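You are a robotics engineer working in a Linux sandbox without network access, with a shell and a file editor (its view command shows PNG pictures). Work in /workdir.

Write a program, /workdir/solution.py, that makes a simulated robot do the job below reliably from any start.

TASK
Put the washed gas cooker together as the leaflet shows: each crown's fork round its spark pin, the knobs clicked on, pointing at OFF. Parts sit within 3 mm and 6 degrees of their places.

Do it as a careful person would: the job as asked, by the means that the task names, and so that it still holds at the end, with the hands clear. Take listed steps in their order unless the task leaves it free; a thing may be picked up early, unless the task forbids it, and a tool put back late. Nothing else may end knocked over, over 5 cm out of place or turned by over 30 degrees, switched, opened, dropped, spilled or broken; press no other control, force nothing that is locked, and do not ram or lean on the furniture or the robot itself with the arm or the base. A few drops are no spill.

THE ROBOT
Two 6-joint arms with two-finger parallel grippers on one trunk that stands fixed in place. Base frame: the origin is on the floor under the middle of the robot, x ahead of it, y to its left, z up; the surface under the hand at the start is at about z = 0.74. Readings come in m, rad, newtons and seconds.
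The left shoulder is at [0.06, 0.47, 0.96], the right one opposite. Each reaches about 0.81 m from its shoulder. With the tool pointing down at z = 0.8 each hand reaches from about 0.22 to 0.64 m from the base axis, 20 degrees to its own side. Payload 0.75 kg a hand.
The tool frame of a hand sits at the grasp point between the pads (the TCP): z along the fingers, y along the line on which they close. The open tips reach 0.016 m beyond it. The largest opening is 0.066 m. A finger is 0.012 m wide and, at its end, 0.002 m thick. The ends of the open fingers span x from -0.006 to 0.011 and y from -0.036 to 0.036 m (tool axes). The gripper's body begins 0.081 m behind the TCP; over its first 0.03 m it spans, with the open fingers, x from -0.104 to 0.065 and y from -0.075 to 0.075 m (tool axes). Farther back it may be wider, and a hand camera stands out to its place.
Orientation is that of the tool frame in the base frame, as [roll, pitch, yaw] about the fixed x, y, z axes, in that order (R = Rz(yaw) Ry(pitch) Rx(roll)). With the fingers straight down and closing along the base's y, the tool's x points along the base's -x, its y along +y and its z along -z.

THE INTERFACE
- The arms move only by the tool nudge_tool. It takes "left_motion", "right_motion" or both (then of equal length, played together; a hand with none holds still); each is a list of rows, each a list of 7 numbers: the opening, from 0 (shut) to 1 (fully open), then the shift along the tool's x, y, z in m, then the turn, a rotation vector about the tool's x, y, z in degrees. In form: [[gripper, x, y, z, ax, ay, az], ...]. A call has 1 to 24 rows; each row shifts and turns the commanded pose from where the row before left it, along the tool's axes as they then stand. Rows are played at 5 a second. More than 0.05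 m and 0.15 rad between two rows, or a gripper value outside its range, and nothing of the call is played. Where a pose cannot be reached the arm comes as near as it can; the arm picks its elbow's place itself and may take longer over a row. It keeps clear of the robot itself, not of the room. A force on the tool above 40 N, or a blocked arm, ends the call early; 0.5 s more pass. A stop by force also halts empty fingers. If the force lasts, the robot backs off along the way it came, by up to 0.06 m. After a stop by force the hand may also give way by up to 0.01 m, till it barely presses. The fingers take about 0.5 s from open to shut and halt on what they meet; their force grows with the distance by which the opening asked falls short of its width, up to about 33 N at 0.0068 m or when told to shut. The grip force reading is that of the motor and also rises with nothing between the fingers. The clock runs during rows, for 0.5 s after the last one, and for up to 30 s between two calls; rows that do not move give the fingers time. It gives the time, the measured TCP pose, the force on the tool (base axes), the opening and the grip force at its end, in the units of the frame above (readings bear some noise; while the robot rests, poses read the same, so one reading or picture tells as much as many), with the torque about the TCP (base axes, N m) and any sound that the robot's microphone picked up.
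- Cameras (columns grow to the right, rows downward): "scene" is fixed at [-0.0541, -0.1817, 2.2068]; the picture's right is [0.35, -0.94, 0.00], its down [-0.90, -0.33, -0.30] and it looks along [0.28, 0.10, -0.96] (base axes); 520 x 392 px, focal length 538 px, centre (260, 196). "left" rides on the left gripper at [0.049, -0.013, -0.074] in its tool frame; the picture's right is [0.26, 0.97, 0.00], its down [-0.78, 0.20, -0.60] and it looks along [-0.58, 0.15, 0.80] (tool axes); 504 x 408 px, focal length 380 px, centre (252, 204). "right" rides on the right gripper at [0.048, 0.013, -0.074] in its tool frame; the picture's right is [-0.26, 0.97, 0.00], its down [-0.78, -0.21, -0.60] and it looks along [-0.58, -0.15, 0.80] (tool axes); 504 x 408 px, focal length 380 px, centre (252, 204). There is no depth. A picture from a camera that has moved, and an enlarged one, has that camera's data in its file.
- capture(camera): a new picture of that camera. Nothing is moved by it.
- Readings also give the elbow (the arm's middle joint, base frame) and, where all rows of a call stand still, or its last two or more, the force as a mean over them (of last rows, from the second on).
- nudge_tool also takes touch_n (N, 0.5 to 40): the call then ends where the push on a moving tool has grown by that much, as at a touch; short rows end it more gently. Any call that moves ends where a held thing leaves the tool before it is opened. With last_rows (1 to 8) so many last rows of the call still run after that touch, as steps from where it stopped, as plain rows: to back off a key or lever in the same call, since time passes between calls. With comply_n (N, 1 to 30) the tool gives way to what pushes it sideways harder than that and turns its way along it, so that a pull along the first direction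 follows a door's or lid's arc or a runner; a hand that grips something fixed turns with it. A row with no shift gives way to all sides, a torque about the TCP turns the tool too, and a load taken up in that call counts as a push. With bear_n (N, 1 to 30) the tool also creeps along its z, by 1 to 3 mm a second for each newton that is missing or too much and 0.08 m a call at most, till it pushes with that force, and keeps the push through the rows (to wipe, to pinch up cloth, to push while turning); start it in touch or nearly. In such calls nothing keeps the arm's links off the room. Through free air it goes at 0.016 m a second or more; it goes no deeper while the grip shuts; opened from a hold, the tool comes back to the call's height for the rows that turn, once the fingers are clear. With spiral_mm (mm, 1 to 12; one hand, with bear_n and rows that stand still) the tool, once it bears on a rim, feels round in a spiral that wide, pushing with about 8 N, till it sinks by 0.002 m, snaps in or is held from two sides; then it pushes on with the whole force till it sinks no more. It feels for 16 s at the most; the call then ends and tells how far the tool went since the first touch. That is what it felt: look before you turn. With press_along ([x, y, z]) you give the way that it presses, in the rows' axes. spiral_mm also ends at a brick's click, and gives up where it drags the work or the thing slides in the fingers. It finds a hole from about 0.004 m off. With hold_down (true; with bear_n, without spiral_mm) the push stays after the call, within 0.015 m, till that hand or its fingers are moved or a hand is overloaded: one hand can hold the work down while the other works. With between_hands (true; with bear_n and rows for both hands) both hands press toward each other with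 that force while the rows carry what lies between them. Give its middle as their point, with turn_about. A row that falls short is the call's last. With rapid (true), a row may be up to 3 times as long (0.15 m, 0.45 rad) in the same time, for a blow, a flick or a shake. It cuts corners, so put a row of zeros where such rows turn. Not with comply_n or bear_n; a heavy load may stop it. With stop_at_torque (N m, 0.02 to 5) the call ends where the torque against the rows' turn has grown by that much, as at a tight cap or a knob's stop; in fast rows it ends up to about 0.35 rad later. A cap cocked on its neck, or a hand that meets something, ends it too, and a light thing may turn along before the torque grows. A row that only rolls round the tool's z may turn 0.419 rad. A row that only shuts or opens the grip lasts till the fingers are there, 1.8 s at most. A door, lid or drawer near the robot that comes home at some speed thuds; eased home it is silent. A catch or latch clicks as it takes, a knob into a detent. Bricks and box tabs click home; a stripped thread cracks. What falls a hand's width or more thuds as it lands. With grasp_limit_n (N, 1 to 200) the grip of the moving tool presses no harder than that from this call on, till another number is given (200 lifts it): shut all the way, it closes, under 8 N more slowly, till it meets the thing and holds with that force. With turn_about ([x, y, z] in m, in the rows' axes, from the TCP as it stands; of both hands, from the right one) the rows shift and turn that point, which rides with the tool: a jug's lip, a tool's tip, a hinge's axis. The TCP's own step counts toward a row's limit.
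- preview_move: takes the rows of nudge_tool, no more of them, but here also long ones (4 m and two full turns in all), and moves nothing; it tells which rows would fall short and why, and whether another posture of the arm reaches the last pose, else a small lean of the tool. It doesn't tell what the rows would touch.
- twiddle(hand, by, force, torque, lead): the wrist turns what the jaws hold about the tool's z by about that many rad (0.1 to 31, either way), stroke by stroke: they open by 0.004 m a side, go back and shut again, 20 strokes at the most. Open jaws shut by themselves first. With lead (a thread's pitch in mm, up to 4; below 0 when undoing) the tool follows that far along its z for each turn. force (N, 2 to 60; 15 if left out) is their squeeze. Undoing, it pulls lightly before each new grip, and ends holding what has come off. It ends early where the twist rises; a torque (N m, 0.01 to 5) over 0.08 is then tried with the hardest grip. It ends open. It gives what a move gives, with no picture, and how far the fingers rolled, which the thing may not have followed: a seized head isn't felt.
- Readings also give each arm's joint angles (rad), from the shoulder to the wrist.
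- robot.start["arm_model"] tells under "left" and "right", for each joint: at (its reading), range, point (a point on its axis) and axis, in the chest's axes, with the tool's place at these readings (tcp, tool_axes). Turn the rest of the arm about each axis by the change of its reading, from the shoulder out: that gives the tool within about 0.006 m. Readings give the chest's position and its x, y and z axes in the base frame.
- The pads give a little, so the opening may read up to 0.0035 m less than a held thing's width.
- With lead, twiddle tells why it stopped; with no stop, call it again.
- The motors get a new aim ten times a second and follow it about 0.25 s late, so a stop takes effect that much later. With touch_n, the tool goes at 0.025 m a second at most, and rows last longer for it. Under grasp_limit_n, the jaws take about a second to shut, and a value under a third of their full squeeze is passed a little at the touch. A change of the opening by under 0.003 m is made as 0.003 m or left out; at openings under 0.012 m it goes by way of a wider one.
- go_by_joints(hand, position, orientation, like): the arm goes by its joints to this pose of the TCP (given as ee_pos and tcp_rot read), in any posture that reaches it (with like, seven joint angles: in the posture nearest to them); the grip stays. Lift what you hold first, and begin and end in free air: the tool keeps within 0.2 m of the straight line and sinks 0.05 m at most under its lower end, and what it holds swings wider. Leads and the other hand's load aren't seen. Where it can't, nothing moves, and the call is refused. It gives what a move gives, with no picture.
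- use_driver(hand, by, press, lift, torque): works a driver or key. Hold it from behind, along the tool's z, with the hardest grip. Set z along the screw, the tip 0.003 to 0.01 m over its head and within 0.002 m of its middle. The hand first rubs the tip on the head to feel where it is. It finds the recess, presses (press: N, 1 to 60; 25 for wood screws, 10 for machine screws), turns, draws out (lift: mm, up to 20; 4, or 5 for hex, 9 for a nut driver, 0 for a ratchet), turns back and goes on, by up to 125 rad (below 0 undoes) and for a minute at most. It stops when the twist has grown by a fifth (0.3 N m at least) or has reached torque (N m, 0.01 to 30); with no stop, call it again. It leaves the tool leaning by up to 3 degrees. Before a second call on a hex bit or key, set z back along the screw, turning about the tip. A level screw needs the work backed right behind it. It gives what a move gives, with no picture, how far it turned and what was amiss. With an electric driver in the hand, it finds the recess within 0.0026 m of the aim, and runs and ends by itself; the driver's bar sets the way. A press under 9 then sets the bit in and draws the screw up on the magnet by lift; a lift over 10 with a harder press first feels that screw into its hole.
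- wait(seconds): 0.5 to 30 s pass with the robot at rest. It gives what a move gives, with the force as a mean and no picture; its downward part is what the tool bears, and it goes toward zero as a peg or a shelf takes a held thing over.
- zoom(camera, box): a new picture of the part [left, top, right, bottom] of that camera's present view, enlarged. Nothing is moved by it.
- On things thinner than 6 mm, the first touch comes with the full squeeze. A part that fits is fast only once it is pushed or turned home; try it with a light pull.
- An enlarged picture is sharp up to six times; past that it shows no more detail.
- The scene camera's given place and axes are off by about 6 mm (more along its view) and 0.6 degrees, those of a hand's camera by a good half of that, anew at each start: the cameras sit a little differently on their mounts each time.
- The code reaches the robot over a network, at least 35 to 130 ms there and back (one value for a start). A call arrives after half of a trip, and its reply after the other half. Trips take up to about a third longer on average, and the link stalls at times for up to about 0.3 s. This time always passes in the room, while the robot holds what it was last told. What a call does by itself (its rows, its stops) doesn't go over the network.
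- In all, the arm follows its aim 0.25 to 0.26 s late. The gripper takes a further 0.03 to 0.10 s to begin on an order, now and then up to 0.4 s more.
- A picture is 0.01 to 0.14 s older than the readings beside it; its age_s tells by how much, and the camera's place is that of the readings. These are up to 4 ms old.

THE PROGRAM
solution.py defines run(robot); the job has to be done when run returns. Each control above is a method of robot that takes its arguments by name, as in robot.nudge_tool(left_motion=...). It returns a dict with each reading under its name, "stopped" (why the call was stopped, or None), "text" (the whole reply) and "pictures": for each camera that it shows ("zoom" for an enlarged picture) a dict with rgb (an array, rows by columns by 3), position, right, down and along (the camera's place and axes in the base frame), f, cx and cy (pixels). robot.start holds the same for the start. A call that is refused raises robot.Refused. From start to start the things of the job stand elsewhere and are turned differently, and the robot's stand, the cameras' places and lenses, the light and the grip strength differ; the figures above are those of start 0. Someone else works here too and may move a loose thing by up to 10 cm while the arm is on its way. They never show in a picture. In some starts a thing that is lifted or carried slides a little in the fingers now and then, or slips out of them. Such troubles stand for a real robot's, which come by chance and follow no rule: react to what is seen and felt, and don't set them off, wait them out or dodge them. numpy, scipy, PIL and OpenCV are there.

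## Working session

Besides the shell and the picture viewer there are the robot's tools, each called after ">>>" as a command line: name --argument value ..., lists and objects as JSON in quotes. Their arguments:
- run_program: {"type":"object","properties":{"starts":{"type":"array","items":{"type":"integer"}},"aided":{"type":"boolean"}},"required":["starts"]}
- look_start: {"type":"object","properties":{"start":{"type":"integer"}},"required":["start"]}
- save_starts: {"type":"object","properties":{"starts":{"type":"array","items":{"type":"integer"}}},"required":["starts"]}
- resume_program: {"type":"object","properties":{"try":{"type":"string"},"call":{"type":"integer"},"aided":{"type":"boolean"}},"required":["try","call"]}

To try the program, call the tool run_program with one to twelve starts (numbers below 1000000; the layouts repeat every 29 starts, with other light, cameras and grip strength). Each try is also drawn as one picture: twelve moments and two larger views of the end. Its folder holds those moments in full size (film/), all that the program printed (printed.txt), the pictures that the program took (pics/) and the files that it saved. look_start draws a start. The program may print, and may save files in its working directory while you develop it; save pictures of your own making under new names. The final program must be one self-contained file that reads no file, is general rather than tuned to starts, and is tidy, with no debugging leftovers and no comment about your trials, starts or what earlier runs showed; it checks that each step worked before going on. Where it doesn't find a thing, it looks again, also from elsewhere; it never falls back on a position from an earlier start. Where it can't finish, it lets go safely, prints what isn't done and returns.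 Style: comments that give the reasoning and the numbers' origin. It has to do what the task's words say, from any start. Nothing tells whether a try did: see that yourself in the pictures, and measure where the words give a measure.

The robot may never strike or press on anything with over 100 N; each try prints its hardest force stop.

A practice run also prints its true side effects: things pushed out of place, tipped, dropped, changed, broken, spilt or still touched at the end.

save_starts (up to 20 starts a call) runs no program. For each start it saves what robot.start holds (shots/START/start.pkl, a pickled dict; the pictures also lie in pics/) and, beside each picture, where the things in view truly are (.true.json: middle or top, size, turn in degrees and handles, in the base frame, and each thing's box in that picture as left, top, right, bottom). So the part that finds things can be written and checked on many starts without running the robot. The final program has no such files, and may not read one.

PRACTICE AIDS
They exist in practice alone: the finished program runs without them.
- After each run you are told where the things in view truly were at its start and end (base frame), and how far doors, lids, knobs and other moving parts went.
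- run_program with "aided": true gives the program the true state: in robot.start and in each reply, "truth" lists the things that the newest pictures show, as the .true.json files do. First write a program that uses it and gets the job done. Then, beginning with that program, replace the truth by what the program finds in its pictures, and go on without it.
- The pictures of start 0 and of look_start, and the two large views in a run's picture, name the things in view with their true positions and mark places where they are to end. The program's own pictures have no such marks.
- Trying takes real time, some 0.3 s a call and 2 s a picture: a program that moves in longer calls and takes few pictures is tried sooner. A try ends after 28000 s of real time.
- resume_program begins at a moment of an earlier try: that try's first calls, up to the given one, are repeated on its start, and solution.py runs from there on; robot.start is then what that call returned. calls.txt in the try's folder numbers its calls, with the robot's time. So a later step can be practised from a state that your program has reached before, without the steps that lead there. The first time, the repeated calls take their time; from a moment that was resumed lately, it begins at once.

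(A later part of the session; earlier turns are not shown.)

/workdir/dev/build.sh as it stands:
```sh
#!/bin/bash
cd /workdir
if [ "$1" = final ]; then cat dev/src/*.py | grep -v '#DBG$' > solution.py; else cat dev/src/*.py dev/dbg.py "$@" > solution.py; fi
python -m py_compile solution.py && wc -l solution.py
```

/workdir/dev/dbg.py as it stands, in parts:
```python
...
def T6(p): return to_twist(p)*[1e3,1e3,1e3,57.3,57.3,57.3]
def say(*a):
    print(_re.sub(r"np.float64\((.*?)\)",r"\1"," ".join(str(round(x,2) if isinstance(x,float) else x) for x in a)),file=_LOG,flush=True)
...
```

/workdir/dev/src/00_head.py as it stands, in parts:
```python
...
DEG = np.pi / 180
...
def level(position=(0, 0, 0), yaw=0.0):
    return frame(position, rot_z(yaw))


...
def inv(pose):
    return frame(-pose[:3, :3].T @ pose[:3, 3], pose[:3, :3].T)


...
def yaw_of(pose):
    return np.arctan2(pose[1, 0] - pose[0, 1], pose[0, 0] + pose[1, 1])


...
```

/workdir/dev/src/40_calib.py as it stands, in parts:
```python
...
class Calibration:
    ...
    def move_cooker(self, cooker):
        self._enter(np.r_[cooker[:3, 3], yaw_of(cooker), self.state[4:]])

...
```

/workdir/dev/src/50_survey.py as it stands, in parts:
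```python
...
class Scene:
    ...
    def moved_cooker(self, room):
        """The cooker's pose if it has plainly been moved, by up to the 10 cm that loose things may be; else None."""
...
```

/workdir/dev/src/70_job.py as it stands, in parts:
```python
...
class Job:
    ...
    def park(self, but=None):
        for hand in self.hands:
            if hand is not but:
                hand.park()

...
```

```bash
cd /workdir/dev && grep -v '^    de' ../runs/053_start102/log.txt | cut -c1-210 | tail -n +4 | head -120
```

```text
  cooker fit 585.01 0.6 [392.8 -40.2 797.8  -0.    0.   -2.2]
  mounts [(0.97, [47.3, -16.3, -72.3]), (0.99, [47.3, -16.4, -72.3]), (0.94, [47.4, -16.3, -72.4]), (0.98, [47.3, -16.4, -72.4]), (0.99, [47.3, -16.3, -72.4]), (0.89, [47.3, -16.4, -72.4])]
  mounts [(0.99, [46.8, 14.9, -73.1]), (0.99, [46.8, 14.9, -73.1]), (0.95, [46.8, 14.8, -73.2]), (0.99, [46.8, 15.0, -73.0]), (0.97, [46.8, 14.9, -73.1]), (0.93, [46.8, 14.8, -73.2])]
  sizes ['large', 'small', 'medium'] [[84.0, 90.0, 114.0], [166.0, 174.0, 168.0], [101.0, 108.0, 105.0]] [0.7, 0.61, 0.58, 0.63, 0.62, 0.55, 0.68, 0.63, 0.59, 0.7, 0.62, 0.65]
  [1/c41] align  share 0.77 hits 760 [ 19.    9.7 -17.    0.2   0.1  -0.5]
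given large crown 0
given small crown 1
given medium crown 2
  blob [498. -36.] [('scap', 0.98, 39), ('mcap', 0.35, 0), ('lcap', 0.3, -2), ('knob', 0.28, -13)]
  other way True 0.73 63.33 0.98 39.23
  [2/c44] seen small cap share 0.73 hits 122 [ 3.1  0.2  0.1  0.  -0.  -0. ]
  blob [ 582. -276.] [('mcap', 0.23, -10), ('lcap', 0.95, 48), ('knob', 0.19, -29)]
  other way True 0.39 7.31 0.95 48.22
  [3/c45] seen large cap share 0.95 hits 76 [ 0.6 -1.9  0.2 -0.  -0.  -0. ]
  blob [ 594. -356.] [('mcap', 0.19, -13), ('knob', 0.72, 70)]
  [4/c46] seen knob share 0.72 hits 136 [  2.2  -1.4   0.1   0.   -0.  159.4]
  blob [550. 100.] [('mcap', 0.94, 47), ('knob', 0.2, -27)]
  other way True 0.47 21.99 0.94 47.14
  [5/c47] seen medium cap share 0.94 hits 75 [-1.   0.5  0.1  0.  -0.  -0. ]
  blob [ 446. -372.] [('knob', 0.78, 80)]
  [6/c48] seen knob share 0.78 hits 145 [  2.3  -0.4   0.1   0.    0.  -26.1]
  blob [ 318. -356.] [('knob', 0.84, 89)]
  [7/c49] seen knob share 0.84 hits 152 [ 0.1 -1.5  0.1  0.   0.  32.6]
  blob [578. 352.] [('port', 0.43, 35)]
  [8/c50] seen pot support share 0.43 hits 194 [ 0.3  0.3  0.8  0.2 -0.3 32.2]
  blob [370. 372.] [('port', 0.42, 30)]
  [9/c51] seen pot support share 0.42 hits 186 [-0.6  4.   0.8  0.1 -0.3 41.1]
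  blob [ 318. -480.] [('port', 0.56, 79)]
  [10/c52] seen pot support share 0.56 hits 213 [-0.5 -2.5  0.7 -0.  -0.1 33.9]
small cap right final cost 8.9 lean 30 grip 0 t=648 
  [11/c56] find small cap share 0.66 hits 125 [-3.8 -1.  -0.4  0.9  0.5 -0. ]
  other way False 0.65 24.09 0.66 58.87
  anew right False cost 6.6 lean 43 [ 15.3  17.2  -6.   -5.9 -12.5  -8.1]
small cap right relay cost 6.6 lean 43 grip 6 t=660 
  [12/c58] find small cap share 0.70 hits 128 [-0.3  2.2 -1.  -0.4 -0.2 -0. ]
  other way False 0.84 39.45 0.7 64.42
   TRUE 68 nudge_tool small flame cap [0.501, -0.04, 0.746] 12.0 180
  at grasp [-6.7 -2.8 -5.6  0.5 -1.3  1.4] tip [1.9 2.5 8.8] [ 8.   7.3 10.8]
TROUBLE small cap the hand came down on something
  opened [-0.4 -0.2  0.4]
  [13/c76] moved  share 0.88 hits 691 [ 0.1  0.  -0.  -0.   0.  -0. ]
  stayed 690.19 0.14
  [14/c80] fallen small cap share 0.88 hits 70 [ -2.3  -4.4  -7.8  -2.1   1.7 -58.9]
small cap right relay cost 19.4 lean 45 grip 7 t=704 
  [15/c82] find small cap share 0.80 hits 64 [-0.5  0.4  1.9  2.3  0.5  0. ]
  other way True 0.81 80.38 0.8 36.4
  anew right False cost 10.7 lean 43 [-12.6  -8.1   1.1   3.5   2.5   3.6]
small cap right relay cost 10.7 lean 43 grip 6 t=717 
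  [16/c84] find small cap share 0.72 hits 127 [ 0.6 -0.6 -1.4 -0.5  0.3  0. ]
  other way False 0.86 40.89 0.72 65.01
  at grasp [-2.6 -2.4 -3.3 -0.1 -0.9  1.2] tip [2.2 1.  4.3] [-16.9  -9.8  11.5]
TROUBLE small cap the hand came down on something
  opened [0.  0.2 0.2]
  [17/c103] moved  share 0.88 hits 691 [ 0.1  0.  -0.  -0.   0.  -0. ]
  stayed 690.79 0.13
  blob [494. -36.] [('scap', 0.98, 39)]
  other way True 0.7 57.43 0.98 38.62
  [18/c105] seen small cap share 0.70 hits 116 [ 6.4 -0.9  0.1  0.  -0.   0. ]
medium cap left relay cost 3.1 lean 15 grip 0 t=588 
  [19/c109] find medium cap share 0.86 hits 69 [-3.5 -1.2 -3.3 -0.4 -0.4  0. ]
  other way True 0.4 9.39 0.86 40.77
  anew left False cost 3.1 lean 15 [ 2.9 -3.1  2.7 -1.3  0.  -4.8]
  at grasp [-0.6  0.1 -0.3 -0.2  1.1 -0.2] tip [0.2 0.  0.4] [-16.6  12.4   5.5]
  width 49.5 51.0
  [20/c120] held medium cap share 0.94 hits 57 [-0.6  0.6  1.3  0.   0.1 -0. ]
  detour 19 7.6 6.8
  opened [ 0.3 -0.5 -0.1]
  [21/c141] find medium cap share 0.85 hits 68 [ 1.6 -0.6 -0.5 -0.9 -1.3  0. ]
  other way True 0.31 -7.25 0.85 39.71
medium cap right final cost 0.0 lean 0 grip 0 t=754 
  [22/c145] find medium cap share 0.96 hits 77 [ 0.9 -4.8 -2.3 -0.5  0.2  0. ]
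  other way True 0.51 28.26 0.96 48.52
  at grasp [-0.3 -1.   0.8 -0.   1.6  0.1] tip [ 0.8 -0.7 -0.7] [-3.5 -8.3  3.7]
  width 49.5 51.0
  [23/c157] held medium cap share 0.96 hits 55 [ 0.2 -0.2  1.  -1.   0.8 -0. ]
  detour 38 8.9 7.0
  [24/c160] held medium cap share 0.92 hits 53 [ 0.1  0.  -0.  -0.1 -0.8 -0. ]
  [25/c160] cooker  share 0.76 hits 45 [-0.3 -0.4  0.   0.2  0.1  0.2]
  [26/c166] held medium cap share 0.98 hits 56 [-0.  -0.  -0.  -0.   0.3 -0. ]
  [27/c166] cooker  share 0.78 hits 42 [-0.4  0.3 -0.7 -0.2 -0.5  0.3]
  hover [-0.4  1.6 14.4 -0.5 -0.8 -0. ]
  mouth [-0.4  0.6 10.  -0.8 -0.8 -0. ]
    stir [-0.2 -1.4  6.4 -1.5 -0.8 -0.1] [-5.4 -4.9  5.9]
    stir [ 0.7 -1.   5.2 -1.5 -1.  -0. ] [ 2.8  1.6 12.2]
    stir [-0.2 -1.5  1.9 -2.  -0.8 -0. ] [-2.  -2.5  6.2]
  end [-0.2 -1.5  1.9 -2.  -0.8 -0. ]
  opened [-0.1  0.4  0.2]
  [28/c179] check medium cap share 0.93 hits 67 [-0.2  0.7 -2.2  1.9 -1.1  0. ]
  [29/c179] cooker  share 0.72 hits 87 [-0.7 -0.4 -0.   0.1 -0.2  0.3]
  OFF SEAT [-1.1 -1.2  0.  -0.7 -1.4] 0.0
large cap right relay cost 2.4 lean 5 grip 0 t=862 
  [30/c181] find large cap share 0.95 hits 76 [-1.8  2.8 -1.8 -0.1  0.6  0. ]
  other way True 0.48 22.85 0.95 47.91
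  anew right False cost 2.4 lean 5 [1.2 3.2 1.7 0.  0.  0. ]
  at grasp [-0.6 -0.1 -0.   0.   1.2  0.1] tip [ 0.3 -0.   0.1] [-9.1 -3.6  3.2]
  width 57.7 59.0
  [31/c192] held large cap share 0.93 hits 56 [-0.6 -0.6  1.2  1.  -0.1  0. ]
  detour 135 13.9 12.4
  opened [-0.3  0.6 -0. ]
  [32/c215] find large cap share 0.98 hits 71 [-0.4  1.3 -0.6  0.1 -0.7 -0. ]
  other way True 0.36 2.6 0.98 45.48
large cap left final cost 0.0 lean 0 grip 0 t=813 
  [33/c219] find large cap share 0.98 hits 71 [ 4.   2.3  2.9  0.8 -0.5  0. ]
  other way True 0.29 -10.96 0.98 45.67
  at grasp [-1.   0.5  1.  -0.2  1.7  0. ] tip [ 0.8 -0.1 -0.9] [-6.8  9.5  0.9]
  width 57.7 59.0
  [34/c230] held large cap share 0.90 hits 53 [ 0.4  0.4  0.4  0.4  0.3 -0. ]
  detour 0 4.7 4.7
  [35/c232] held large cap share 0.97 hits 57 [ 0.   0.   0.1  0.1 -0.1 -0. ]
  [36/c232] cooker  share 0.74 hits 57 [ 0.7 -0.1 -0.2 -0.  -0.1  0. ]
  [37/c239] held large cap share 0.95 hits 56 [-0.  -0.  -0.1 -0.1 -0.  -0. ]
  [38/c239] cooker  share 0.80 hits 54 [ 0.7  0.  -0.2  0.  -0.2  0. ]
  hover [-0.1 -2.8 16.3 -0.2  0.1 -0.1]
  mouth [ 0.4 -0.2  9.4  0.8 -0.2 -0. ]
    stir [-0.3  1.5  3.8  1.3 -0.4 -0.1] [-3.1  3.3  2. ]
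    sink [-0.4  0.9  3.4  1.2 -0.3 -0.1] [ 1.  -1.   6.2]
    sink [-0.1  1.   0.3  1.3 -0.3 -0.1] [ 1.5 -1.6  8.2]
  end [-0.1  1.   0.3  1.3 -0.3 -0.1]
  opened [ 0.3 -0.   0.5]
  [39/c252] check large cap share 0.97 hits 70 [ 0.5  0.1 -0.1 -0.3 -0.5  0. ]
```

```bash
cd /workdir/dev && grep -v '^    de' ../runs/053_start102/log.txt | cut -c1-210 | tail -n +124 | head -80; grep -n -A22 '12/c58' ../runs/053_start102/log.txt | cut -c1-150
```

```text
  [40/c252] cooker  share 0.72 hits 126 [ 0.2 -0.1 -0.   0.   0.1  0. ]
  OFF SEAT [-1.1  0.8  0.6  1.5 -0. ] 0.0
small cap right final cost 11.1 lean 30 grip 0 t=925 
  [41/c257] find small cap share 0.64 hits 121 [-3.4 -0.9 -1.1  0.9  0.4 -0. ]
  other way False 0.64 21.22 0.64 54.71
  anew right False cost 9.7 lean 45 [ 14.8  18.3  -4.6  -3.1 -15.   -4. ]
small cap right relay cost 9.7 lean 45 grip 6 t=979 
  [42/c259] find small cap share 0.72 hits 128 [-0.7  1.8 -1.1 -1.  -0.7  0. ]
  other way False 0.66 24.95 0.72 66.13
  at grasp [-2.2 -0.8 -1.7 -0.3 -1.9  1.8] tip [0.2 1.  3.1] [15.3  8.9 12.4]
    shove [24.6 31.5 -1.1] [15.3  8.9 12.4]
   TRUE 274 nudge_tool small flame cap [0.505, -0.037, 0.746] 8.0 180
    shove [19.8 27.  -0.7] [-12.1 -10.   16.6]
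   TRUE 275 nudge_tool small flame cap [0.515, -0.028, 0.746] 6.0 180
    shove [10.9 17.9 -0.6] [ 7.4  2.2 14.5]
   TRUE 276 nudge_tool small flame cap [0.522, -0.022, 0.746] 4.0 180
    shove [ 3.9 11.  -0.6] [-13.5 -12.7  17. ]
   TRUE 277 nudge_tool small flame cap [0.53, -0.017, 0.746] 3.0 180
    shove [-5.4  6.7 -1.4] [ -3.8 -12.8  24.1]
   TRUE 278 nudge_tool small flame cap [0.532, -0.016, 0.746] 3.0 180
    shove [-7.2  5.1 -2. ] [ -1.5 -15.6  22.8]
  [43/c283] find small cap share 0.56 hits 29 [ 7.8 -8.8 -0.5 -0.5  0.1  0. ]
  other way False 0.8 9.86 0.56 10.75
small cap right final cost 2.0 lean 30 grip 0 t=1015 
  [44/c285] find small cap share 0.63 hits 118 [ 0.2 -1.5  0.   1.3 -0.   0. ]
  other way False 0.94 47.54 0.63 52.04
  at grasp [-1.1  0.2 -0.2 -0.3  0.9  0.1] tip [-0.2  0.6  0.6] [-2.8 -1.3  2. ]
  width 23.0 24.0
   TRUE 296 nudge_tool small flame cap [0.534, -0.016, 0.779] 2.0 180
  [45/c297] held small cap share 0.52 hits 70 [ 0.1 -1.   0.5 -0.9  0.1  0. ]
  handover 6.44 [30.9 48.6 69.9 83.8 69.2 64.7] [ 39.6  30.1  86.8  59.1  33.8 105.8] 75.0 50.93 25.0 0.05
  detour 17 3.6 3.6
   TRUE 298 nudge_tool small flame cap [0.46, -0.002, 0.851] -137.0 97
   TRUE 299 nudge_tool small flame cap [0.462, 0.005, 0.935] -167.0 76
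  [46/c300] held small cap share 0.58 hits 76 [ 0.1  0.1  0.1  0.7 -1.  -0. ]
   TRUE 302 nudge_tool small flame cap [0.462, 0.005, 0.937] -167.0 76
   TRUE 304 nudge_tool small flame cap [0.463, 0.004, 0.938] -167.0 76
  [47/c305] offered small cap share 0.92 hits 74 [-1.8  1.5 -1.7 -2.3 -0.6 -0. ]
  [48/c307] offered small cap share 0.93 hits 74 [-0.2  0.3  0.2 -0.1  0.  -0. ]
    home [ -0.1  -0.8 -12.5   0.2  -0.2  -0.1] [-9.6  8.5  0.4]
    home [  2.4   0.1 -11.8  -0.    0.3  -0. ] [-4.   3.1  3.5]
    home [-2.6  0.4  3.8 -0.2 -0.2  0.1] [-9.4  8.6  1.1]
    home [ 0.7 -1.   4.5  0.2 -0.   0.1] [-10.    7.7  -0.1]
   TRUE 312 nudge_tool small flame cap [0.463, 0.004, 0.94] -167.0 76
    home [ 1.6 -0.8  4.5  0.1  0.1  0.1] [-0.2  1.   2.9]
  width 41.7 43.0
   TRUE 314 nudge_tool small flame cap [0.461, 0.004, 0.938] -167.0 76
  [49/c318] held small cap share 0.99 hits 50 [-0.2  1.5  1.3  0.4 -0.  -0. ]
  detour 34 3.7 1.4
   TRUE 319 nudge_tool small flame cap [0.377, 0.039, 0.863] 105.0 41
   TRUE 320 nudge_tool small flame cap [0.329, 0.038, 0.853] 38.0 1
   TRUE 321 nudge_tool small flame cap [0.328, 0.038, 0.843] 38.0 2
   TRUE 322 nudge_tool small flame cap [0.328, 0.038, 0.834] 37.0 1
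   TRUE 323 nudge_tool small flame cap [0.329, 0.035, 0.83] 37.0 1
   TRUE 324 nudge_tool small flame cap [0.329, 0.035, 0.827] 38.0 1
   TRUE 325 nudge_tool small flame cap [0.329, 0.035, 0.824] 37.0 0
   TRUE 326 nudge_tool small flame cap [0.329, 0.036, 0.821] 37.0 0
   TRUE 327 nudge_tool small flame cap [0.328, 0.037, 0.816] 38.0 1
   TRUE 328 nudge_tool small flame cap [0.327, 0.037, 0.813] 37.0 1
   TRUE 329 nudge_tool small flame cap [0.327, 0.038, 0.809] 37.0 2
   TRUE 333 nudge_tool small flame cap [0.327, 0.039, 0.804] 37.0 0
  opened [1.6 1.  0.2]
  [50/c336] find small cap share 0.94 hits 75 [ 0.   0.4 -6.8 -1.5  0.4 -0. ]
  other way True 0.41 11.88 0.94 47.46
small cap right final cost 0.2 lean 5 grip 0 t=1073 
  [51/c340] find small cap share 0.83 hits 66 [-3.  -2.  -2.1  0.1  0.5  0. ]
  other way True 0.45 19.15 0.83 38.42
  at grasp [-0.4 -1.  -0.1  0.1  1.5  0.1] tip [ 0.8 -0.6  0.2] [ -5.8 -10.4   1.9]
  width 41.7 43.0
   STOP 350 stopped in row 4 (right hand): the held thing left the tool; the commanded pose is now the measured one 1119.5
   TRUE 350 nudge_tool small flame cap [0.329, 0.038, 0.804] 35.0 0
TROUBLE small cap the right arm stopped: stopped in row 4 (right hand): the held thing left the tool; the commanded pose is now the measured one
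  opened [-0.5  0.1  0. ]
calls 356 real 470
38:  [12/c58] find small cap share 0.70 hits 128 [-0.3  2.2 -1.  -0.4 -0.2 -0. ]
39-  other way False 0.84 39.45 0.7 64.42
40-    de [-1.1  0.1 19.1] f4 e
41-    de [ 4.   4.1 14.4] f5 
42-    de [ 3.2  3.9 11.2] f5 w
43-    de [3.6 4.4 9.2] f5 we
44-    de [3.2 4.2 9.2] f6 we
45-    de [3.3 4.2 8.9] f6 we
46-    de [2.9 3.9 9.2] f6 we
47-   TRUE 68 nudge_tool small flame cap [0.501, -0.04, 0.746] 12.0 180
48-    de [2.1 2.7 8.9] f8 
49-    de [1.9 2.5 8.8] f11 
50-  at grasp [-6.7 -2.8 -5.6  0.5 -1.3  1.4] tip [1.9 2.5 8.8] [ 8.   7.3 10.8]
51-TROUBLE small cap the hand came down on something
52-  opened [-0.4 -0.2  0.4]
53-  [13/c76] moved  share 0.88 hits 691 [ 0.1  0.  -0.  -0.   0.  -0. ]
54-  stayed 690.19 0.14
55-  [14/c80] fallen small cap share 0.88 hits 70 [ -2.3  -4.4  -7.8  -2.1   1.7 -58.9]
56-small cap right relay cost 19.4 lean 45 grip 7 t=704 
57-  [15/c82] find small cap share 0.80 hits 64 [-0.5  0.4  1.9  2.3  0.5  0. ]
58-  other way True 0.81 80.38 0.8 36.4
59-  anew right False cost 10.7 lean 43 [-12.6  -8.1   1.1   3.5   2.5   3.6]
60-small cap right relay cost 10.7 lean 43 grip 6 t=717 
```

```bash
cd /workdir/dev && for x in 047_start11:228 047_start20:261 047_start20:318 047_start23:358 044_start12:78 048_start5:66; do r=${x%:*}; c=${x#*:}; echo "== $r $c: $(awk -v c=$c '$1>=c-8 && $1<=c+24 {printf "%s:%s ", $1, substr($4,1,3)}' ../runs/$r/calls.txt)"; grep -n -E 'STOP|TROUBLE|HEARD' ../runs/$r/log.txt | head -6 | cut -c1-130; done
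```

```text
== 047_start11 228: 220:nud 221:nud 222:nud 223:nud 224:nud 225:nud 226:nud 227:nud 228:cap 229:nud 230:go_ 231:nud 232:go_ 233:nud 234:nud 235:nud 236:nud 237:nud 238:cap 239:zoo 240:zoo 241:zoo 242:zoo 243:zoo 244:zoo 245:zoo 246:zoo 247:zoo 248:zoo 249:zoo 250:zoo 251:zoo 252:zoo 
46:TROUBLE small crown dropped
91:TROUBLE small crown dropped
109:TROUBLE small crown dropped
128:TROUBLE small crown dropped
181:TROUBLE medium crown dropped
223:TROUBLE large crown dropped
== 047_start20 261: 253:nud 254:nud 255:nud 256:nud 257:nud 258:nud 259:nud 260:nud 261:cap 262:nud 263:go_ 264:nud 265:go_ 266:nud 267:nud 268:nud 269:nud 270:nud 271:cap 272:zoo 273:zoo 274:zoo 275:zoo 276:zoo 277:zoo 278:zoo 279:zoo 280:zoo 281:zoo 282:zoo 283:zoo 284:zoo 285:zoo 
66:TROUBLE small crown dropped
116:TROUBLE small crown dropped
134:TROUBLE small crown dropped
144:TROUBLE small crown it is not where it was
156:TROUBLE small crown it is not where it was
205:TROUBLE medium crown dropped
== 047_start20 318: 310:nud 311:nud 312:nud 313:nud 314:nud 315:nud 316:nud 317:nud 318:cap 319:nud 320:go_ 321:nud 322:go_ 323:nud 324:nud 325:nud 326:nud 327:cap 328:zoo 329:zoo 330:zoo 331:zoo 332:zoo 333:zoo 334:zoo 335:zoo 336:zoo 337:zoo 338:zoo 339:zoo 340:zoo 341:zoo 342:zoo 
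66:TROUBLE small crown dropped
116:TROUBLE small crown dropped
134:TROUBLE small crown dropped
144:TROUBLE small crown it is not where it was
156:TROUBLE small crown it is not where it was
205:TROUBLE medium crown dropped
== 047_start23 358: 350:nud 351:nud 352:nud 353:nud 354:nud 355:nud 356:nud 357:nud 358:cap 359:nud 360:go_ 361:nud 362:go_ 363:nud 364:nud 365:nud 366:nud 367:cap 368:zoo 369:zoo 370:zoo 371:zoo 372:zoo 373:zoo 374:zoo 375:zoo 376:zoo 377:zoo 378:zoo 379:zoo 380:zoo 381:zoo 382:zoo 
46:TROUBLE small crown dropped
86:TROUBLE small crown dropped
107:TROUBLE small crown dropped
120:TROUBLE small crown it was not found
142:TROUBLE small crown the fingers did not close on it
183:   STOP 226 stopped in row 12 (left hand): the held thing left the tool; the commanded pose is now the measured one 398.3
== 044_start12 78: 70:nud 71:nud 72:nud 73:nud 74:nud 75:nud 76:nud 77:nud 78:cap 79:nud 80:nud 81:go_ 82:nud 83:go_ 84:nud 85:nud 86:nud 87:nud 88:cap 89:zoo 90:zoo 91:zoo 92:zoo 93:zoo 94:zoo 95:zoo 96:zoo 97:zoo 98:zoo 99:zoo 100:zoo 101:go_ 102:nud 
57:TROUBLE small crown dropped
86:TROUBLE knob dropped
114:TROUBLE knob dropped
132:TROUBLE knob dropped
207:   HEARD 259 'snap'
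227:TROUBLE knob dropped
== 048_start5 66: 58:nud 59:nud 60:nud 61:nud 62:nud 63:nud 64:nud 65:nud 66:cap 67:nud 68:nud 69:go_ 70:nud 71:go_ 72:nud 73:nud 74:nud 75:nud 76:cap 77:zoo 78:zoo 79:zoo 80:zoo 81:zoo 82:zoo 83:zoo 84:zoo 85:zoo 86:zoo 87:zoo 88:zoo 89:zoo 90:zoo 
45:TROUBLE small crown dropped
78:TROUBLE pot support dropped
174:TROUBLE pot support dropped
219:TROUBLE pot support the hand came down on something
232:TROUBLE pot support the hand came down on something
282:TROUBLE pot support dropped
```

```bash
cd /workdir/dev && cat > x_tmp.py <<'EOF'
TROUBLES_PER_PART = 6
MOVES_PER_STEP = 16
_init2 = Job.__init__
def init2(self, robot):
    _init2(self, robot)
    for p in self.parts[:6]: p.troubles = 1
Job.__init__ = init2
_step1 = Job.step
def step1(self, parts):
    if not isinstance(parts[0], Crown): return True
    over = [t['name'].split()[0] for t in _R[0].truth0 if 'crown' in t['name'] and t['tilt'] > 100]
    say('over', over)
    return _step1(self, [p for p in parts if p.size in over])
Job.step = step1
_cal2 = Job.calibrate
def cal2(self, scout):
    _cal2(self, scout); _R[0].truth0 = list(_R[0].truth)
Job.calibrate = cal2
EOF
./build.sh dev/x_resume.py dev/x_tmp.py; cat > sl.sh <<'EOF'
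#!/bin/bash
# short log of a resumed run
grep -v -E '^    (de|stir|sink)|blob|seen|cooker|mounts|sizes|detour|opened|align|TRUE' ../runs/$1/log.txt | cut -c1-${2:-150}
EOF
chmod +x sl.sh
```

```text
2369 solution.py
```

>>> resume_program --try "048_start5" --call 76 --aided true

```text
start 5: the program ran to its end; ended at 419 s after 177 calls; force stops 0; side effects: none; picture: runs/054_start5/film.png
truly, at the start (base frame, m): table-top gas cooker middle [0.383, 0.11, 0.781], turned -90.0 degrees; large flame crown middle [0.635, 0.075, 0.75], turned 105.0 degrees; large flame cap middle [0.646, -0.135, 0.746], turned 11.0 degrees; round pot support middle [0.3, 0.45, 0.763], turned -75.0 degrees; small flame crown middle [0.618, 0.178, 0.75], turned 26.0 degrees; small flame cap middle [0.547, 0.052, 0.746], turned 63.0 degrees; round pot support middle [0.53, 0.443, 0.763], turned -174.0 degrees; medium flame crown middle [0.64, 0.273, 0.75], turned -150.0 degrees; medium flame cap middle [0.652, 0.373, 0.746], turned -42.0 degrees; round pot support middle [0.372, -0.349, 0.763], turned 132.0 degrees; gas knob middle [0.497, -0.208, 0.753], turned 110.0 degrees; gas knob middle [0.557, -0.335, 0.753], turned -126.0 degrees; gas knob middle [0.582, -0.22, 0.753], turned -7.0 degrees
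truly, at the end (base frame, m): table-top gas cooker middle [0.383, 0.11, 0.781], turned -90.0 degrees; large flame crown middle [0.635, 0.075, 0.75], turned 105.0 degrees; large flame cap middle [0.646, -0.135, 0.746], turned 11.0 degrees; round pot support middle [0.3, 0.45, 0.763], turned -75.0 degrees; small flame crown middle [0.401, 0.109, 0.815], turned -89.0 degrees; small flame cap middle [0.547, 0.052, 0.746], turned 63.0 degrees; round pot support middle [0.53, 0.443, 0.763], turned -174.0 degrees; medium flame crown middle [0.64, 0.273, 0.75], turned -150.0 degrees; medium flame cap middle [0.652, 0.373, 0.746], turned -42.0 degrees; round pot support middle [0.372, -0.349, 0.763], turned 132.0 degrees; gas knob middle [0.497, -0.208, 0.753], turned 110.0 degrees; gas knob middle [0.557, -0.335, 0.753], turned -126.0 degrees; gas knob middle [0.582, -0.22, 0.753], turned -7.0 degrees
```

>>> resume_program --try "044_start12" --call 88 --aided true

```text
start 12: the program ran to its end; ended at 409 s after 164 calls; force stops 0; side effects: none; picture: runs/055_start12/film.png
truly, at the start (base frame, m): table-top gas cooker middle [0.313, -0.061, 0.781], turned -90.0 degrees; large flame crown middle [0.587, -0.143, 0.75], turned -20.0 degrees; large flame cap middle [0.531, -0.283, 0.746], turned 105.0 degrees; round pot support middle [0.289, 0.336, 0.763], turned 177.0 degrees; small flame crown middle [0.491, 0.112, 0.75], turned -125.0 degrees; small flame cap middle [0.499, -0.179, 0.746], turned 57.0 degrees; round pot support middle [0.536, 0.343, 0.763], turned 69.0 degrees; medium flame crown middle [0.493, -0.058, 0.75], turned -130.0 degrees; medium flame cap middle [0.591, 0.152, 0.746], turned -83.0 degrees; round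 pot support middle [0.257, -0.423, 0.763], turned -92.0 degrees; gas knob middle [0.501, -0.41, 0.753], turned 73.0 degrees; gas knob middle [0.418, -0.455, 0.753], turned 133.0 degrees; gas knob middle [0.457, -0.349, 0.753], turned -78.0 degrees; leaflet middle [0.757, 0.003, 0.873], turned -90.0 degrees
truly, at the end (base frame, m): table-top gas cooker middle [0.313, -0.061, 0.781], turned -90.0 degrees; large flame crown middle [0.587, -0.143, 0.75], turned -20.0 degrees; large flame cap middle [0.531, -0.283, 0.746], turned 105.0 degrees; round pot support middle [0.289, 0.336, 0.763], turned 177.0 degrees; small flame crown middle [0.331, -0.061, 0.815], turned -88.0 degrees; small flame cap middle [0.499, -0.179, 0.746], turned 57.0 degrees; round pot support middle [0.536, 0.343, 0.763], turned 69.0 degrees; medium flame crown middle [0.501, -0.06, 0.75], turned -127.0 degrees; medium flame cap middle [0.591, 0.152, 0.746], turned -83.0 degrees; round pot support middle [0.257, -0.423, 0.763], turned -92.0 degrees; gas knob middle [0.501, -0.41, 0.753], turned 73.0 degrees; gas knob middle [0.418, -0.455, 0.753], turned 133.0 degrees; gas knob middle [0.457, -0.349, 0.753], turned -78.0 degrees
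```

```bash
cd /workdir/dev && ./sl.sh 054_start5 140; echo ======; ./sl.sh 055_start12 140
```

```text
  other way True 0.29 -10.65 0.88 42.57
  other way True 0.31 -8.25 0.59 19.08
  other way True 0.32 -11.75 0.52 73.42
  other way True 0.44 16.86 0.98 50.38
  other way True 0.65 107.99 0.35 0.9
  other way True 0.22 -46.27 0.53 76.87
over ['small']
small crown left final cost 0.3 lean 15 grip 0 t=187 
  [13/c77] find small crown share 0.51 hits 173 [ 0.3 -6.  -2.8 -0.1 -0.1  0.4]
  other way False 0.24 -45.55 0.51 54.45
  anew left True cost 0.2 lean 10 [ 5.   2.7  2.  -0.1  5.  -0.4]
  at grasp [-1.8  0.9 -0.7 -0.2  0.9  0.1] tip [1.6 0.7 1. ] [ 2.8 -2.  10.1]
  width 14.6 15.6
  [14/c92] held small crown share 0.45 hits 128 [ 0.6 -1.1  2.4 -0.2  0.1 -2.1]
  handover 8.17 [30.7 54.8 69.5 99.  77.1 54.7] [37.5 30.9 89.  73.  37.2 98.4] 90.0 56.57 25.0 -0.01
  [15/c96] held small crown share 0.49 hits 137 [-0.2  0.1 -0.2  0.4  0.4  0.2]
  [16/c101] offered small crown share 0.46 hits 185 [ 4.1  1.2  2.5 -0.6 -0.4 -2.3]
  [17/c103] offered small crown share 0.46 hits 194 [ 0.8  0.9  1.   0.2 -0.2  0.4]
    home [  0.7  -1.  -12.6   0.3   0.    0.2] [-11.1  -9.8  -1.4]
    home [  1.5   0.6 -11.1  -0.1   0.2   0.1] [-6.6 -6.4 -0.5]
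    home [-1.5 -0.   3.5 -0.3 -0.1 -0.2] [-10.8 -10.2  -0.4]
    home [ 0.   0.5  4.2 -0.4  0.  -0.1] [-12.5  -9.1  -1.2]
    home [ 0.8 -0.3  5.   0.1 -0.1 -0.2] [-10.2  -7.    0.5]
  width 40.2 42.0
  [18/c114] held small crown share 0.36 hits 117 [ 1.4  1.6  1.3 -0.2 -0.1  0.1]
  [19/c133] find small crown share 0.49 hits 213 [-0.9 -1.  -4.5  1.7 -0.2 -1.7]
  other way True 0.17 -63.19 0.49 61.7
small crown left final cost 1.9 lean 20 grip 0 t=320 
  [20/c137] find small crown share 0.68 hits 266 [-4.   1.1 -2.2 -0.2  0.6  2.7]
  other way True 0.31 -14.45 0.68 128.59
  at grasp [ 0.7  0.1  1.5 -0.3  0.9 -0.5] tip [ 0.   0.4 -1.7] [0.5 1.8 3. ]
  width 41.0 42.0
  [21/c148] held small crown share 0.54 hits 164 [-0.2  0.   0.5 -0.  -0.5 -0. ]
  [22/c151] held small crown share 0.61 hits 185 [ 0.4  0.1  0.  -0.1 -0.   0.2]
  [24/c156] held small crown share 0.62 hits 186 [-0.   0.  -0.   0.1  0.   0. ]
  hover [ 1.3 -1.6 18.8  0.3  0.  -0.1]
  mouth [ 0.6 -0.9 11.1  0.9  0.5  0.1]
  [26/c164] held small crown share 0.61 hits 183 [ 0.1 -0.   0.  -0.1 -0.4 -0.1]
  end [-0.8  0.7  0.6  1.5  0.8 -0.1]
  [27/c170] check small crown share 0.67 hits 259 [-0.1 -1.4 -1.3 -1.7 -1.  -0. ]
  OFF SEAT [-0.7 -0.7  0.1 -0.1  0.2] -0.17
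  [29/c172] check small crown share 0.69 hits 280 [ 0.4  1.3 -0.6  0.6 -0.6  1.2]
  OFF SEAT [ 0.2 -0.3  0.   0.3 -0.2] 0.91
calls 177 real 211
======
  other way True 0.34 -2.41 0.97 49.53
  other way True 0.36 2.77 0.86 41.01
  other way True 0.42 13.48 0.96 48.57
  other way True 0.26 -31.43 0.52 72.1
  other way True 0.29 -21.32 0.52 70.25
  other way True 0.58 82.3 0.34 -5.09
over ['small']
small crown right final cost 0.4 lean 10 grip 0 t=249 
  [14/c72] find small crown share 0.60 hits 219 [ 1.2  2.   1.5  0.   0.2 -0.4]
  other way False 0.29 -24.05 0.6 91.95
  anew right True cost 0.3 lean 10 [ 1.7 -1.3 -1.8 -0.8  0.  -4.5]
  at grasp [-1.1 -1.  -0.   0.5  0.5 -0.4] tip [ 1.  -1.2  0.2] [-8.5 -9.5  2.9]
  width 14.6 15.6
  [15/c82] held small crown share 0.48 hits 136 [ 0.2  0.1  0.9 -0.2  0.2 -0.7]
  handover 9.22 [39.8 31.5 91.6 86.2 30.  75. ] [29.1 52.7 70.8 94.2 76.3 57.2] 60.0 85.92 25.0 0.07
  [16/c85] held small crown share 0.55 hits 157 [-0.7 -0.2 -2.6 -0.6  1.8 -2.7]
  [17/c90] offered small crown share 0.55 hits 220 [ 5.1 -0.3 -5.7 -1.1 -0.3  0.9]
  [18/c92] offered small crown share 0.53 hits 217 [ 0.4 -0.2  0.3 -0.  -0.1 -0.2]
    home [ -0.2   0.  -11.8   0.1   0.1   0. ] [-13.5   6.9   5.1]
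    home [ -1.1  -0.4 -11.9   0.2   0.1  -0.1] [-6.4  3.4  3.4]
    home [ 1.2  1.2  3.3 -0.1  0.3 -0. ] [-13.8   8.4   6. ]
    home [ 0.8 -1.1  3.8 -0.1 -0.  -0.4] [-13.    7.7   5.6]
    home [-0.4 -0.5  4.5 -0.1 -0.  -0. ] [-14.1   8.2   5.4]
  width 40.3 42.0
  [19/c103] held small crown share 0.49 hits 159 [ 0.7 -0.4  1.5  0.4  0.5 -0. ]
  [20/c123] find small crown share 0.59 hits 252 [ 0.4  0.2 -2.9  1.2  0.5  0.3]
  other way True 0.34 -3.64 0.59 103.33
small crown right final cost 0.2 lean 0 grip 0 t=317 
  [21/c127] find small crown share 0.61 hits 239 [ 0.5  4.3  1.1 -0.2  0.6 -3.4]
  other way True 0.36 4.0 0.61 101.01
  at grasp [-0.1  0.9  0.7 -1.6  0.3  0.5] tip [-0.9 -1.1 -0.7] [3.  5.7 3.3]
  width 40.5 42.0
  [22/c137] held small crown share 0.47 hits 170 [-0.4 -0.3  0.4 -1.7  0.3  1.1]
  [23/c140] held small crown share 0.50 hits 178 [-0.1  0.1  0.1  0.1  0.3 -0.4]
  [25/c147] held small crown share 0.54 hits 195 [ 0.1 -0.  -0.1  0.  -0.2  0.2]
  hover [ 2.1  1.9 18.6  0.3  0.   0.5]
  mouth [ 0.9  0.6 11.  -0.3  0.5  0.5]
  end [ 0.   0.6  0.7 -0.9  0.9  0.7]
  [27/c157] check small crown share 0.60 hits 239 [ 0.4 -0.2 -0.6  1.6 -1.   1.4]
  OFF SEAT [0.6 0.3 0.3 0.3 0.1] 2.05
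  [29/c159] check small crown share 0.66 hits 269 [ 0.4 -0.6 -2.7  0.5 -0.8  1.5]
  OFF SEAT [ 0.8  0.2  0.   0.8 -1.1] 3.57
calls 164 real 239
```

>>> resume_program --try "047_start11" --call 238 --aided true

```text
start 11: the program ran to its end; ended at 695 s after 177 calls; force stops 0; side effects: none; picture: runs/056_start11/film.png
truly, at the start (base frame, m): table-top gas cooker middle [0.378, -0.104, 0.781], turned -84.0 degrees; large flame crown middle [0.629, -0.249, 0.75], turned -97.0 degrees; large flame cap middle [0.623, -0.36, 0.746], turned -104.0 degrees; round pot support middle [0.32, 0.269, 0.763], turned -112.0 degrees; small flame crown middle [0.597, 0.099, 0.75], turned 115.0 degrees; small flame cap middle [0.567, -0.11, 0.746], turned 83.0 degrees; round pot support middle [0.583, 0.313, 0.763], turned -153.0 degrees; medium flame crown middle [0.623, 0.013, 0.75], turned 58.0 degrees; medium flame cap middle [0.64, -0.084, 0.746], turned 4.0 degrees; round pot support middle [0.349, -0.463, 0.763], turned 92.0 degrees; gas knob middle [0.484, -0.416, 0.753], turned -19.0 degrees; gas knob middle [0.549, -0.574, 0.753], turned -177.0 degrees; gas knob middle [0.543, -0.405, 0.753], turned -40.0 degrees
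truly, at the end (base frame, m): table-top gas cooker middle [0.378, -0.104, 0.781], turned -84.0 degrees; large flame crown middle [0.629, -0.249, 0.75], turned -97.0 degrees; large flame cap middle [0.623, -0.36, 0.746], turned -104.0 degrees; round pot support middle [0.32, 0.269, 0.763], turned -112.0 degrees; small flame crown middle [0.396, -0.103, 0.815], turned -85.0 degrees; small flame cap middle [0.567, -0.11, 0.746], turned 83.0 degrees; round pot support middle [0.583, 0.313, 0.763], turned -153.0 degrees; medium flame crown middle [0.414, -0.266, 0.815], turned -83.0 degrees; medium flame cap middle [0.64, -0.084, 0.746], turned 4.0 degrees; round pot support middle [0.349, -0.463, 0.763], turned 92.0 degrees; gas knob middle [0.484, -0.416, 0.753], turned -19.0 degrees; gas knob middle [0.549, -0.574, 0.753], turned -177.0 degrees; gas knob middle [0.543, -0.405, 0.753], turned -40.0 degrees
```

>>> resume_program --try "047_start20" --call 327 --aided true

```text
start 20: the program ran to its end; ended at 902 s after 277 calls; force stops 0; side effects: none; picture: runs/057_start20/film.png
truly, at the start (base frame, m): table-top gas cooker middle [0.361, -0.028, 0.781], turned -90.0 degrees; large flame crown middle [0.627, -0.211, 0.75], turned -113.0 degrees; large flame cap middle [0.528, -0.404, 0.746], turned 170.0 degrees; round pot support middle [0.28, 0.326, 0.763], turned 110.0 degrees; small flame crown middle [0.692, 0.184, 0.75], turned 32.0 degrees; small flame cap middle [0.642, -0.055, 0.746], turned -25.0 degrees; round pot support middle [0.455, 0.367, 0.763], turned 175.0 degrees; medium flame crown middle [0.569, 0.071, 0.75], turned -65.0 degrees; medium flame cap middle [0.548, -0.05, 0.746], turned -62.0 degrees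; round pot support middle [0.303, -0.407, 0.763], turned 89.0 degrees; gas knob middle [0.522, -0.241, 0.753], turned 34.0 degrees; gas knob middle [0.453, -0.356, 0.753], turned -65.0 degrees; gas knob middle [0.576, -0.311, 0.753], turned -42.0 degrees
truly, at the end (base frame, m): table-top gas cooker middle [0.361, -0.028, 0.781], turned -90.0 degrees; large flame crown middle [0.378, 0.137, 0.815], turned -89.0 degrees; large flame cap middle [0.528, -0.404, 0.746], turned 170.0 degrees; round pot support middle [0.28, 0.326, 0.763], turned 110.0 degrees; small flame crown middle [0.381, -0.075, 0.814], turned -119.0 degrees; small flame cap middle [0.642, -0.055, 0.746], turned -25.0 degrees; round pot support middle [0.455, 0.367, 0.763], turned 175.0 degrees; medium flame crown middle [0.38, -0.193, 0.815], turned -90.0 degrees; medium flame cap middle [0.548, -0.05, 0.746], turned -62.0 degrees; round pot support middle [0.303, -0.407, 0.763], turned 89.0 degrees; gas knob middle [0.522, -0.241, 0.753], turned 34.0 degrees; gas knob middle [0.453, -0.356, 0.753], turned -65.0 degrees; gas knob middle [0.576, -0.311, 0.753], turned -42.0 degrees
```

```bash
cd /workdir/dev && ./sl.sh 056_start11 140 | grep -v -E 'other way|  home|hover|mouth|held' ; echo ======; ./sl.sh 057_start20 140 | grep -v -E 'other way|  home|hover|mouth'; grep -m4 TRUE ../runs/057_start20/log.txt
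```

```text
given small crown 1
over ['medium']
  [12/c81] fallen medium crown share 0.31 hits 28 [ -7.8   7.9  32.4 -20.2  68.3  67.1]
medium crown left final cost 0.3 lean 15 grip 0 t=465 
  [14/c86] find medium crown share 0.52 hits 163 [-0.7 -7.3  7.6 -1.3 -0.6  6.7]
  anew left True cost 0.4 lean 15 [ 2.2 -6.2 -8.3 -1.7 -0.  -6.5]
  at grasp [-0.4  0.1 -0.3 -0.9  0.8  0.1] tip [0.1 0.4 0.4] [-15.   14.4   3.2]
  width 17.4 18.6
  handover 8.73 [39.8 31.3 91.5 85.7 30.  75.5] [29.3 50.7 71.  90.1 73.8 59.2] 60.0 81.58 25.0 0.02
  [17/c104] offered medium crown share 0.60 hits 232 [-5.3 -0.3 -1.3 -1.2 -1.2  2.2]
  [18/c106] offered medium crown share 0.57 hits 222 [-0.7  0.7  0.2 -0.2 -0.2  0.5]
  width 48.2 50.0
  [20/c138] find medium crown share 0.60 hits 240 [ 0.7 -0.6  0.   0.2 -1.6  0.3]
medium crown right final cost 0.0 lean 0 grip 0 t=640 
  [21/c140] find medium crown share 0.48 hits 183 [-0.9 -0.  -1.1  0.2  0.   0.2]
  at grasp [-1.4  0.8  0.3 -0.6  1.7 -0. ] tip [-0.9  1.  -0.2] [ -9.  -13.4   0.7]
  width 48.2 50.0
  end [-1.2 -0.2  1.5 -0.9  1.7  1.1]
  [27/c170] check medium crown share 0.64 hits 216 [ 1.1  0.2 -1.1  1.3 -2.8  0. ]
  OFF SEAT [-0.6  0.2  0.   0.1 -1.4] 0.84
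  [29/c172] check medium crown share 0.55 hits 220 [ 2.3  1.  -3.4  1.4 -0.9  0.7]
  OFF SEAT [ 0.1  0.7  0.   1.2 -2.6] 1.95
calls 177 real 232
======
over ['large', 'medium']
  [11/c89] fallen medium crown share 0.28 hits 60 [  27.6   47.4   39.9  -70.2   16.  -134.2]
medium crown left final cost 0.9 lean 28 grip 0 t=525 
  [13/c94] find medium crown share 0.60 hits 211 [ 5.7  2.4  7.5  0.3 -1.  -6.8]
  anew left True cost 0.9 lean 28 [-3.6 -6.5 -6.4 -1.5  0.  -2.8]
  at grasp [-0.   1.3  0.5 -0.6  1.   0. ] tip [ 0.8  1.2 -0.5] [-15.   11.8   3.6]
  width 17.5 18.6
  [14/c105] held medium crown share 0.47 hits 135 [-0.5  1.1 -0.1  1.   0.4 -1.1]
  handover 7.07 [31.1 48.4 69.7 83.7 69.  65.2] [ 37.3  31.2  88.   70.5  38.2 101.6] 75.0 55.75 25.0 0.05
  [15/c108] held medium crown share 0.43 hits 122 [ 0.5 -0.5  0.3 -0.9 -0.6  1. ]
  [16/c113] offered medium crown share 0.60 hits 259 [-1.   0.9 -4.5 -0.6  0.1 -5.9]
  [17/c115] offered medium crown share 0.57 hits 247 [-0.3  0.1 -0.  -0.1  0.2 -0.1]
  width 48.4 50.0
  [18/c126] held medium crown share 0.57 hits 199 [ 0.7  0.7  0.9  0.1 -0.2  2.1]
  [19/c144] find medium crown share 0.67 hits 291 [-0.7 -1.  -0.8 -0.5  1.2 -0.1]
medium crown right final cost 0.2 lean 0 grip 0 t=700 
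  [20/c146] find medium crown share 0.60 hits 243 [ 0.3 -1.4  0.   0.5  0.1 -0.6]
  at grasp [-1.2  0.6  0.4  1.8  0.6  0.2] tip [ 1.1 -0.  -0.4] [-2.1 -3.2  3.3]
  width 48.8 50.0
  [21/c156] held medium crown share 0.43 hits 161 [-0.9  0.7 -0.  -0.6  1.6 -0.3]
  [22/c159] held medium crown share 0.52 hits 196 [-0.1  0.  -0.2 -0.   0.2  0. ]
  [24/c164] held medium crown share 0.51 hits 191 [-0.1  0.1 -0.   0.2  0.2  0.2]
  end [ 1.3 -0.3  1.8 -1.2  1.5 -0.1]
  [26/c177] check medium crown share 0.62 hits 244 [-1.3  1.1 -1.9  1.1 -0.2  0.2]
  OFF SEAT [ 0.9  0.3  0.  -0.   1.3] 0.01
large crown right final cost 1.1 lean 0 grip 0 t=749 
  [28/c180] find large crown share 0.58 hits 196 [-1.4  4.9 -0.8 -0.4  0.1 -1.2]
  anew right True cost 0.9 lean 0 [ 4.9 -1.3  0.8  0.   0.  -3.8]
  at grasp [-0.9 -0.1 -0.6  0.7  0.7 -0.5] tip [ 0.6 -0.5  0.7] [-12.1 -11.7   2.7]
  width 20.7 21.6
  [29/c191] held large crown share 0.55 hits 147 [ 0.2 -1.1  0.3 -0.1 -0.4  1.9]
  handover 11.14 [  30.6   53.8   69.8   98.8   77.1 -124.6] [33.7 35.9 88.6 89.2 49.7 98.8] 90.0 67.96 25.0 0.04
  [30/c194] held large crown share 0.56 hits 150 [-0.1 -0.1 -0.4 -0.3  0.4 -0.2]
  [31/c199] offered large crown share 0.54 hits 203 [-1.   4.9 -2.3  1.6 -1.   0. ]
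  [32/c201] offered large crown share 0.49 hits 196 [-0.2  0.7 -0.2 -0.2 -0.   4.1]
  width 56.6 58.0
  [33/c212] held large crown share 0.51 hits 167 [-0.8  1.6 -1.1  0.1 -0.8 -0. ]
  [34/c231] find large crown share 0.60 hits 241 [-0.5 -0.6 -0.7 -0.7 -1.1 -4.4]
large crown left final cost 0.0 lean 0 grip 0 t=833 
  [35/c233] find large crown share 0.48 hits 185 [-0.   0.3  0.8  0.2 -0.1 -0.5]
  at grasp [-0.5 -0.5 -0.3  0.2  1.5  0. ] tip [-0.5 -0.3  0.4] [-3.3  5.8  3.3]
  width 56.6 58.0
  [36/c244] held large crown share 0.38 hits 127 [ 0.1  0.2  0.9  0.3 -0.8  0.8]
  [37/c246] held large crown share 0.48 hits 161 [ 0.1 -0.  -0.2  0.  -0.  -0.1]
  [39/c251] held large crown share 0.53 hits 176 [-0.1  0.   0.1 -0.1  0.2 -0.1]
  end [-0.6  1.   1.9  0.8  1.5 -0. ]
  [41/c264] check large crown share 0.55 hits 187 [ 0.7 -0.1 -2.1  0.4 -2.3  1.2]
  OFF SEAT [ 0.   1.2  0.4  1.7 -1.5] 0.99
  [43/c268] check medium crown share 0.65 hits 262 [-0.6  0.6  1.1  0.1 -1.3 -0.4]
  OFF SEAT [-0.1  0.2  0.7  0.1 -0.5] -0.4
  [45/c272] check large crown share 0.62 hits 249 [-0.1 -0.7 -0.2 -1.7  1.5 -1. ]
  OFF SEAT [-0.4  1.2  0.7  0.   0.1] -0.05
calls 277 real 338
   TRUE 1 capture table-top gas cooker [0.361, -0.028, 0.781] -90.0 0
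   TRUE 1 capture large flame crown [0.496, -0.085, 0.75] 164.0 180
   TRUE 1 capture medium flame crown [0.576, 0.076, 0.75] -56.0 180
   TRUE 103 nudge_tool medium flame crown [0.577, 0.077, 0.751] -58.0 180
```

```bash
cd /workdir/dev && cp -r src src_057 && cat > x_tmp.py <<'EOF'
_step1 = Job.step
_rng = np.random.default_rng(1)
def step1(self, parts):
    ok = _step1(self, parts)
    self.park()
    first, true = self.scene.first, self.room.cooker
    say('MOVED? same:', self.scene.moved_cooker(self.room) is not None)
    for far in (.008, .05):
        a = _rng.uniform(0, 6.28)
        self.calibration.move_cooker(level(true[:3, 3] + far * np.array([np.cos(a), np.sin(a), 0]), yaw_of(true) + _rng.uniform(-4, 4) * DEG))
        got = self.scene.moved_cooker(self.room)
        say('MOVED? fake', far, None if got is None else T6(inv(true) @ got))
        self.calibration.move_cooker(true)
    self.scene.first = first
    return ok
Job.step = step1
EOF
./build.sh dev/x_tmp.py
```

```text
2315 solution.py
```

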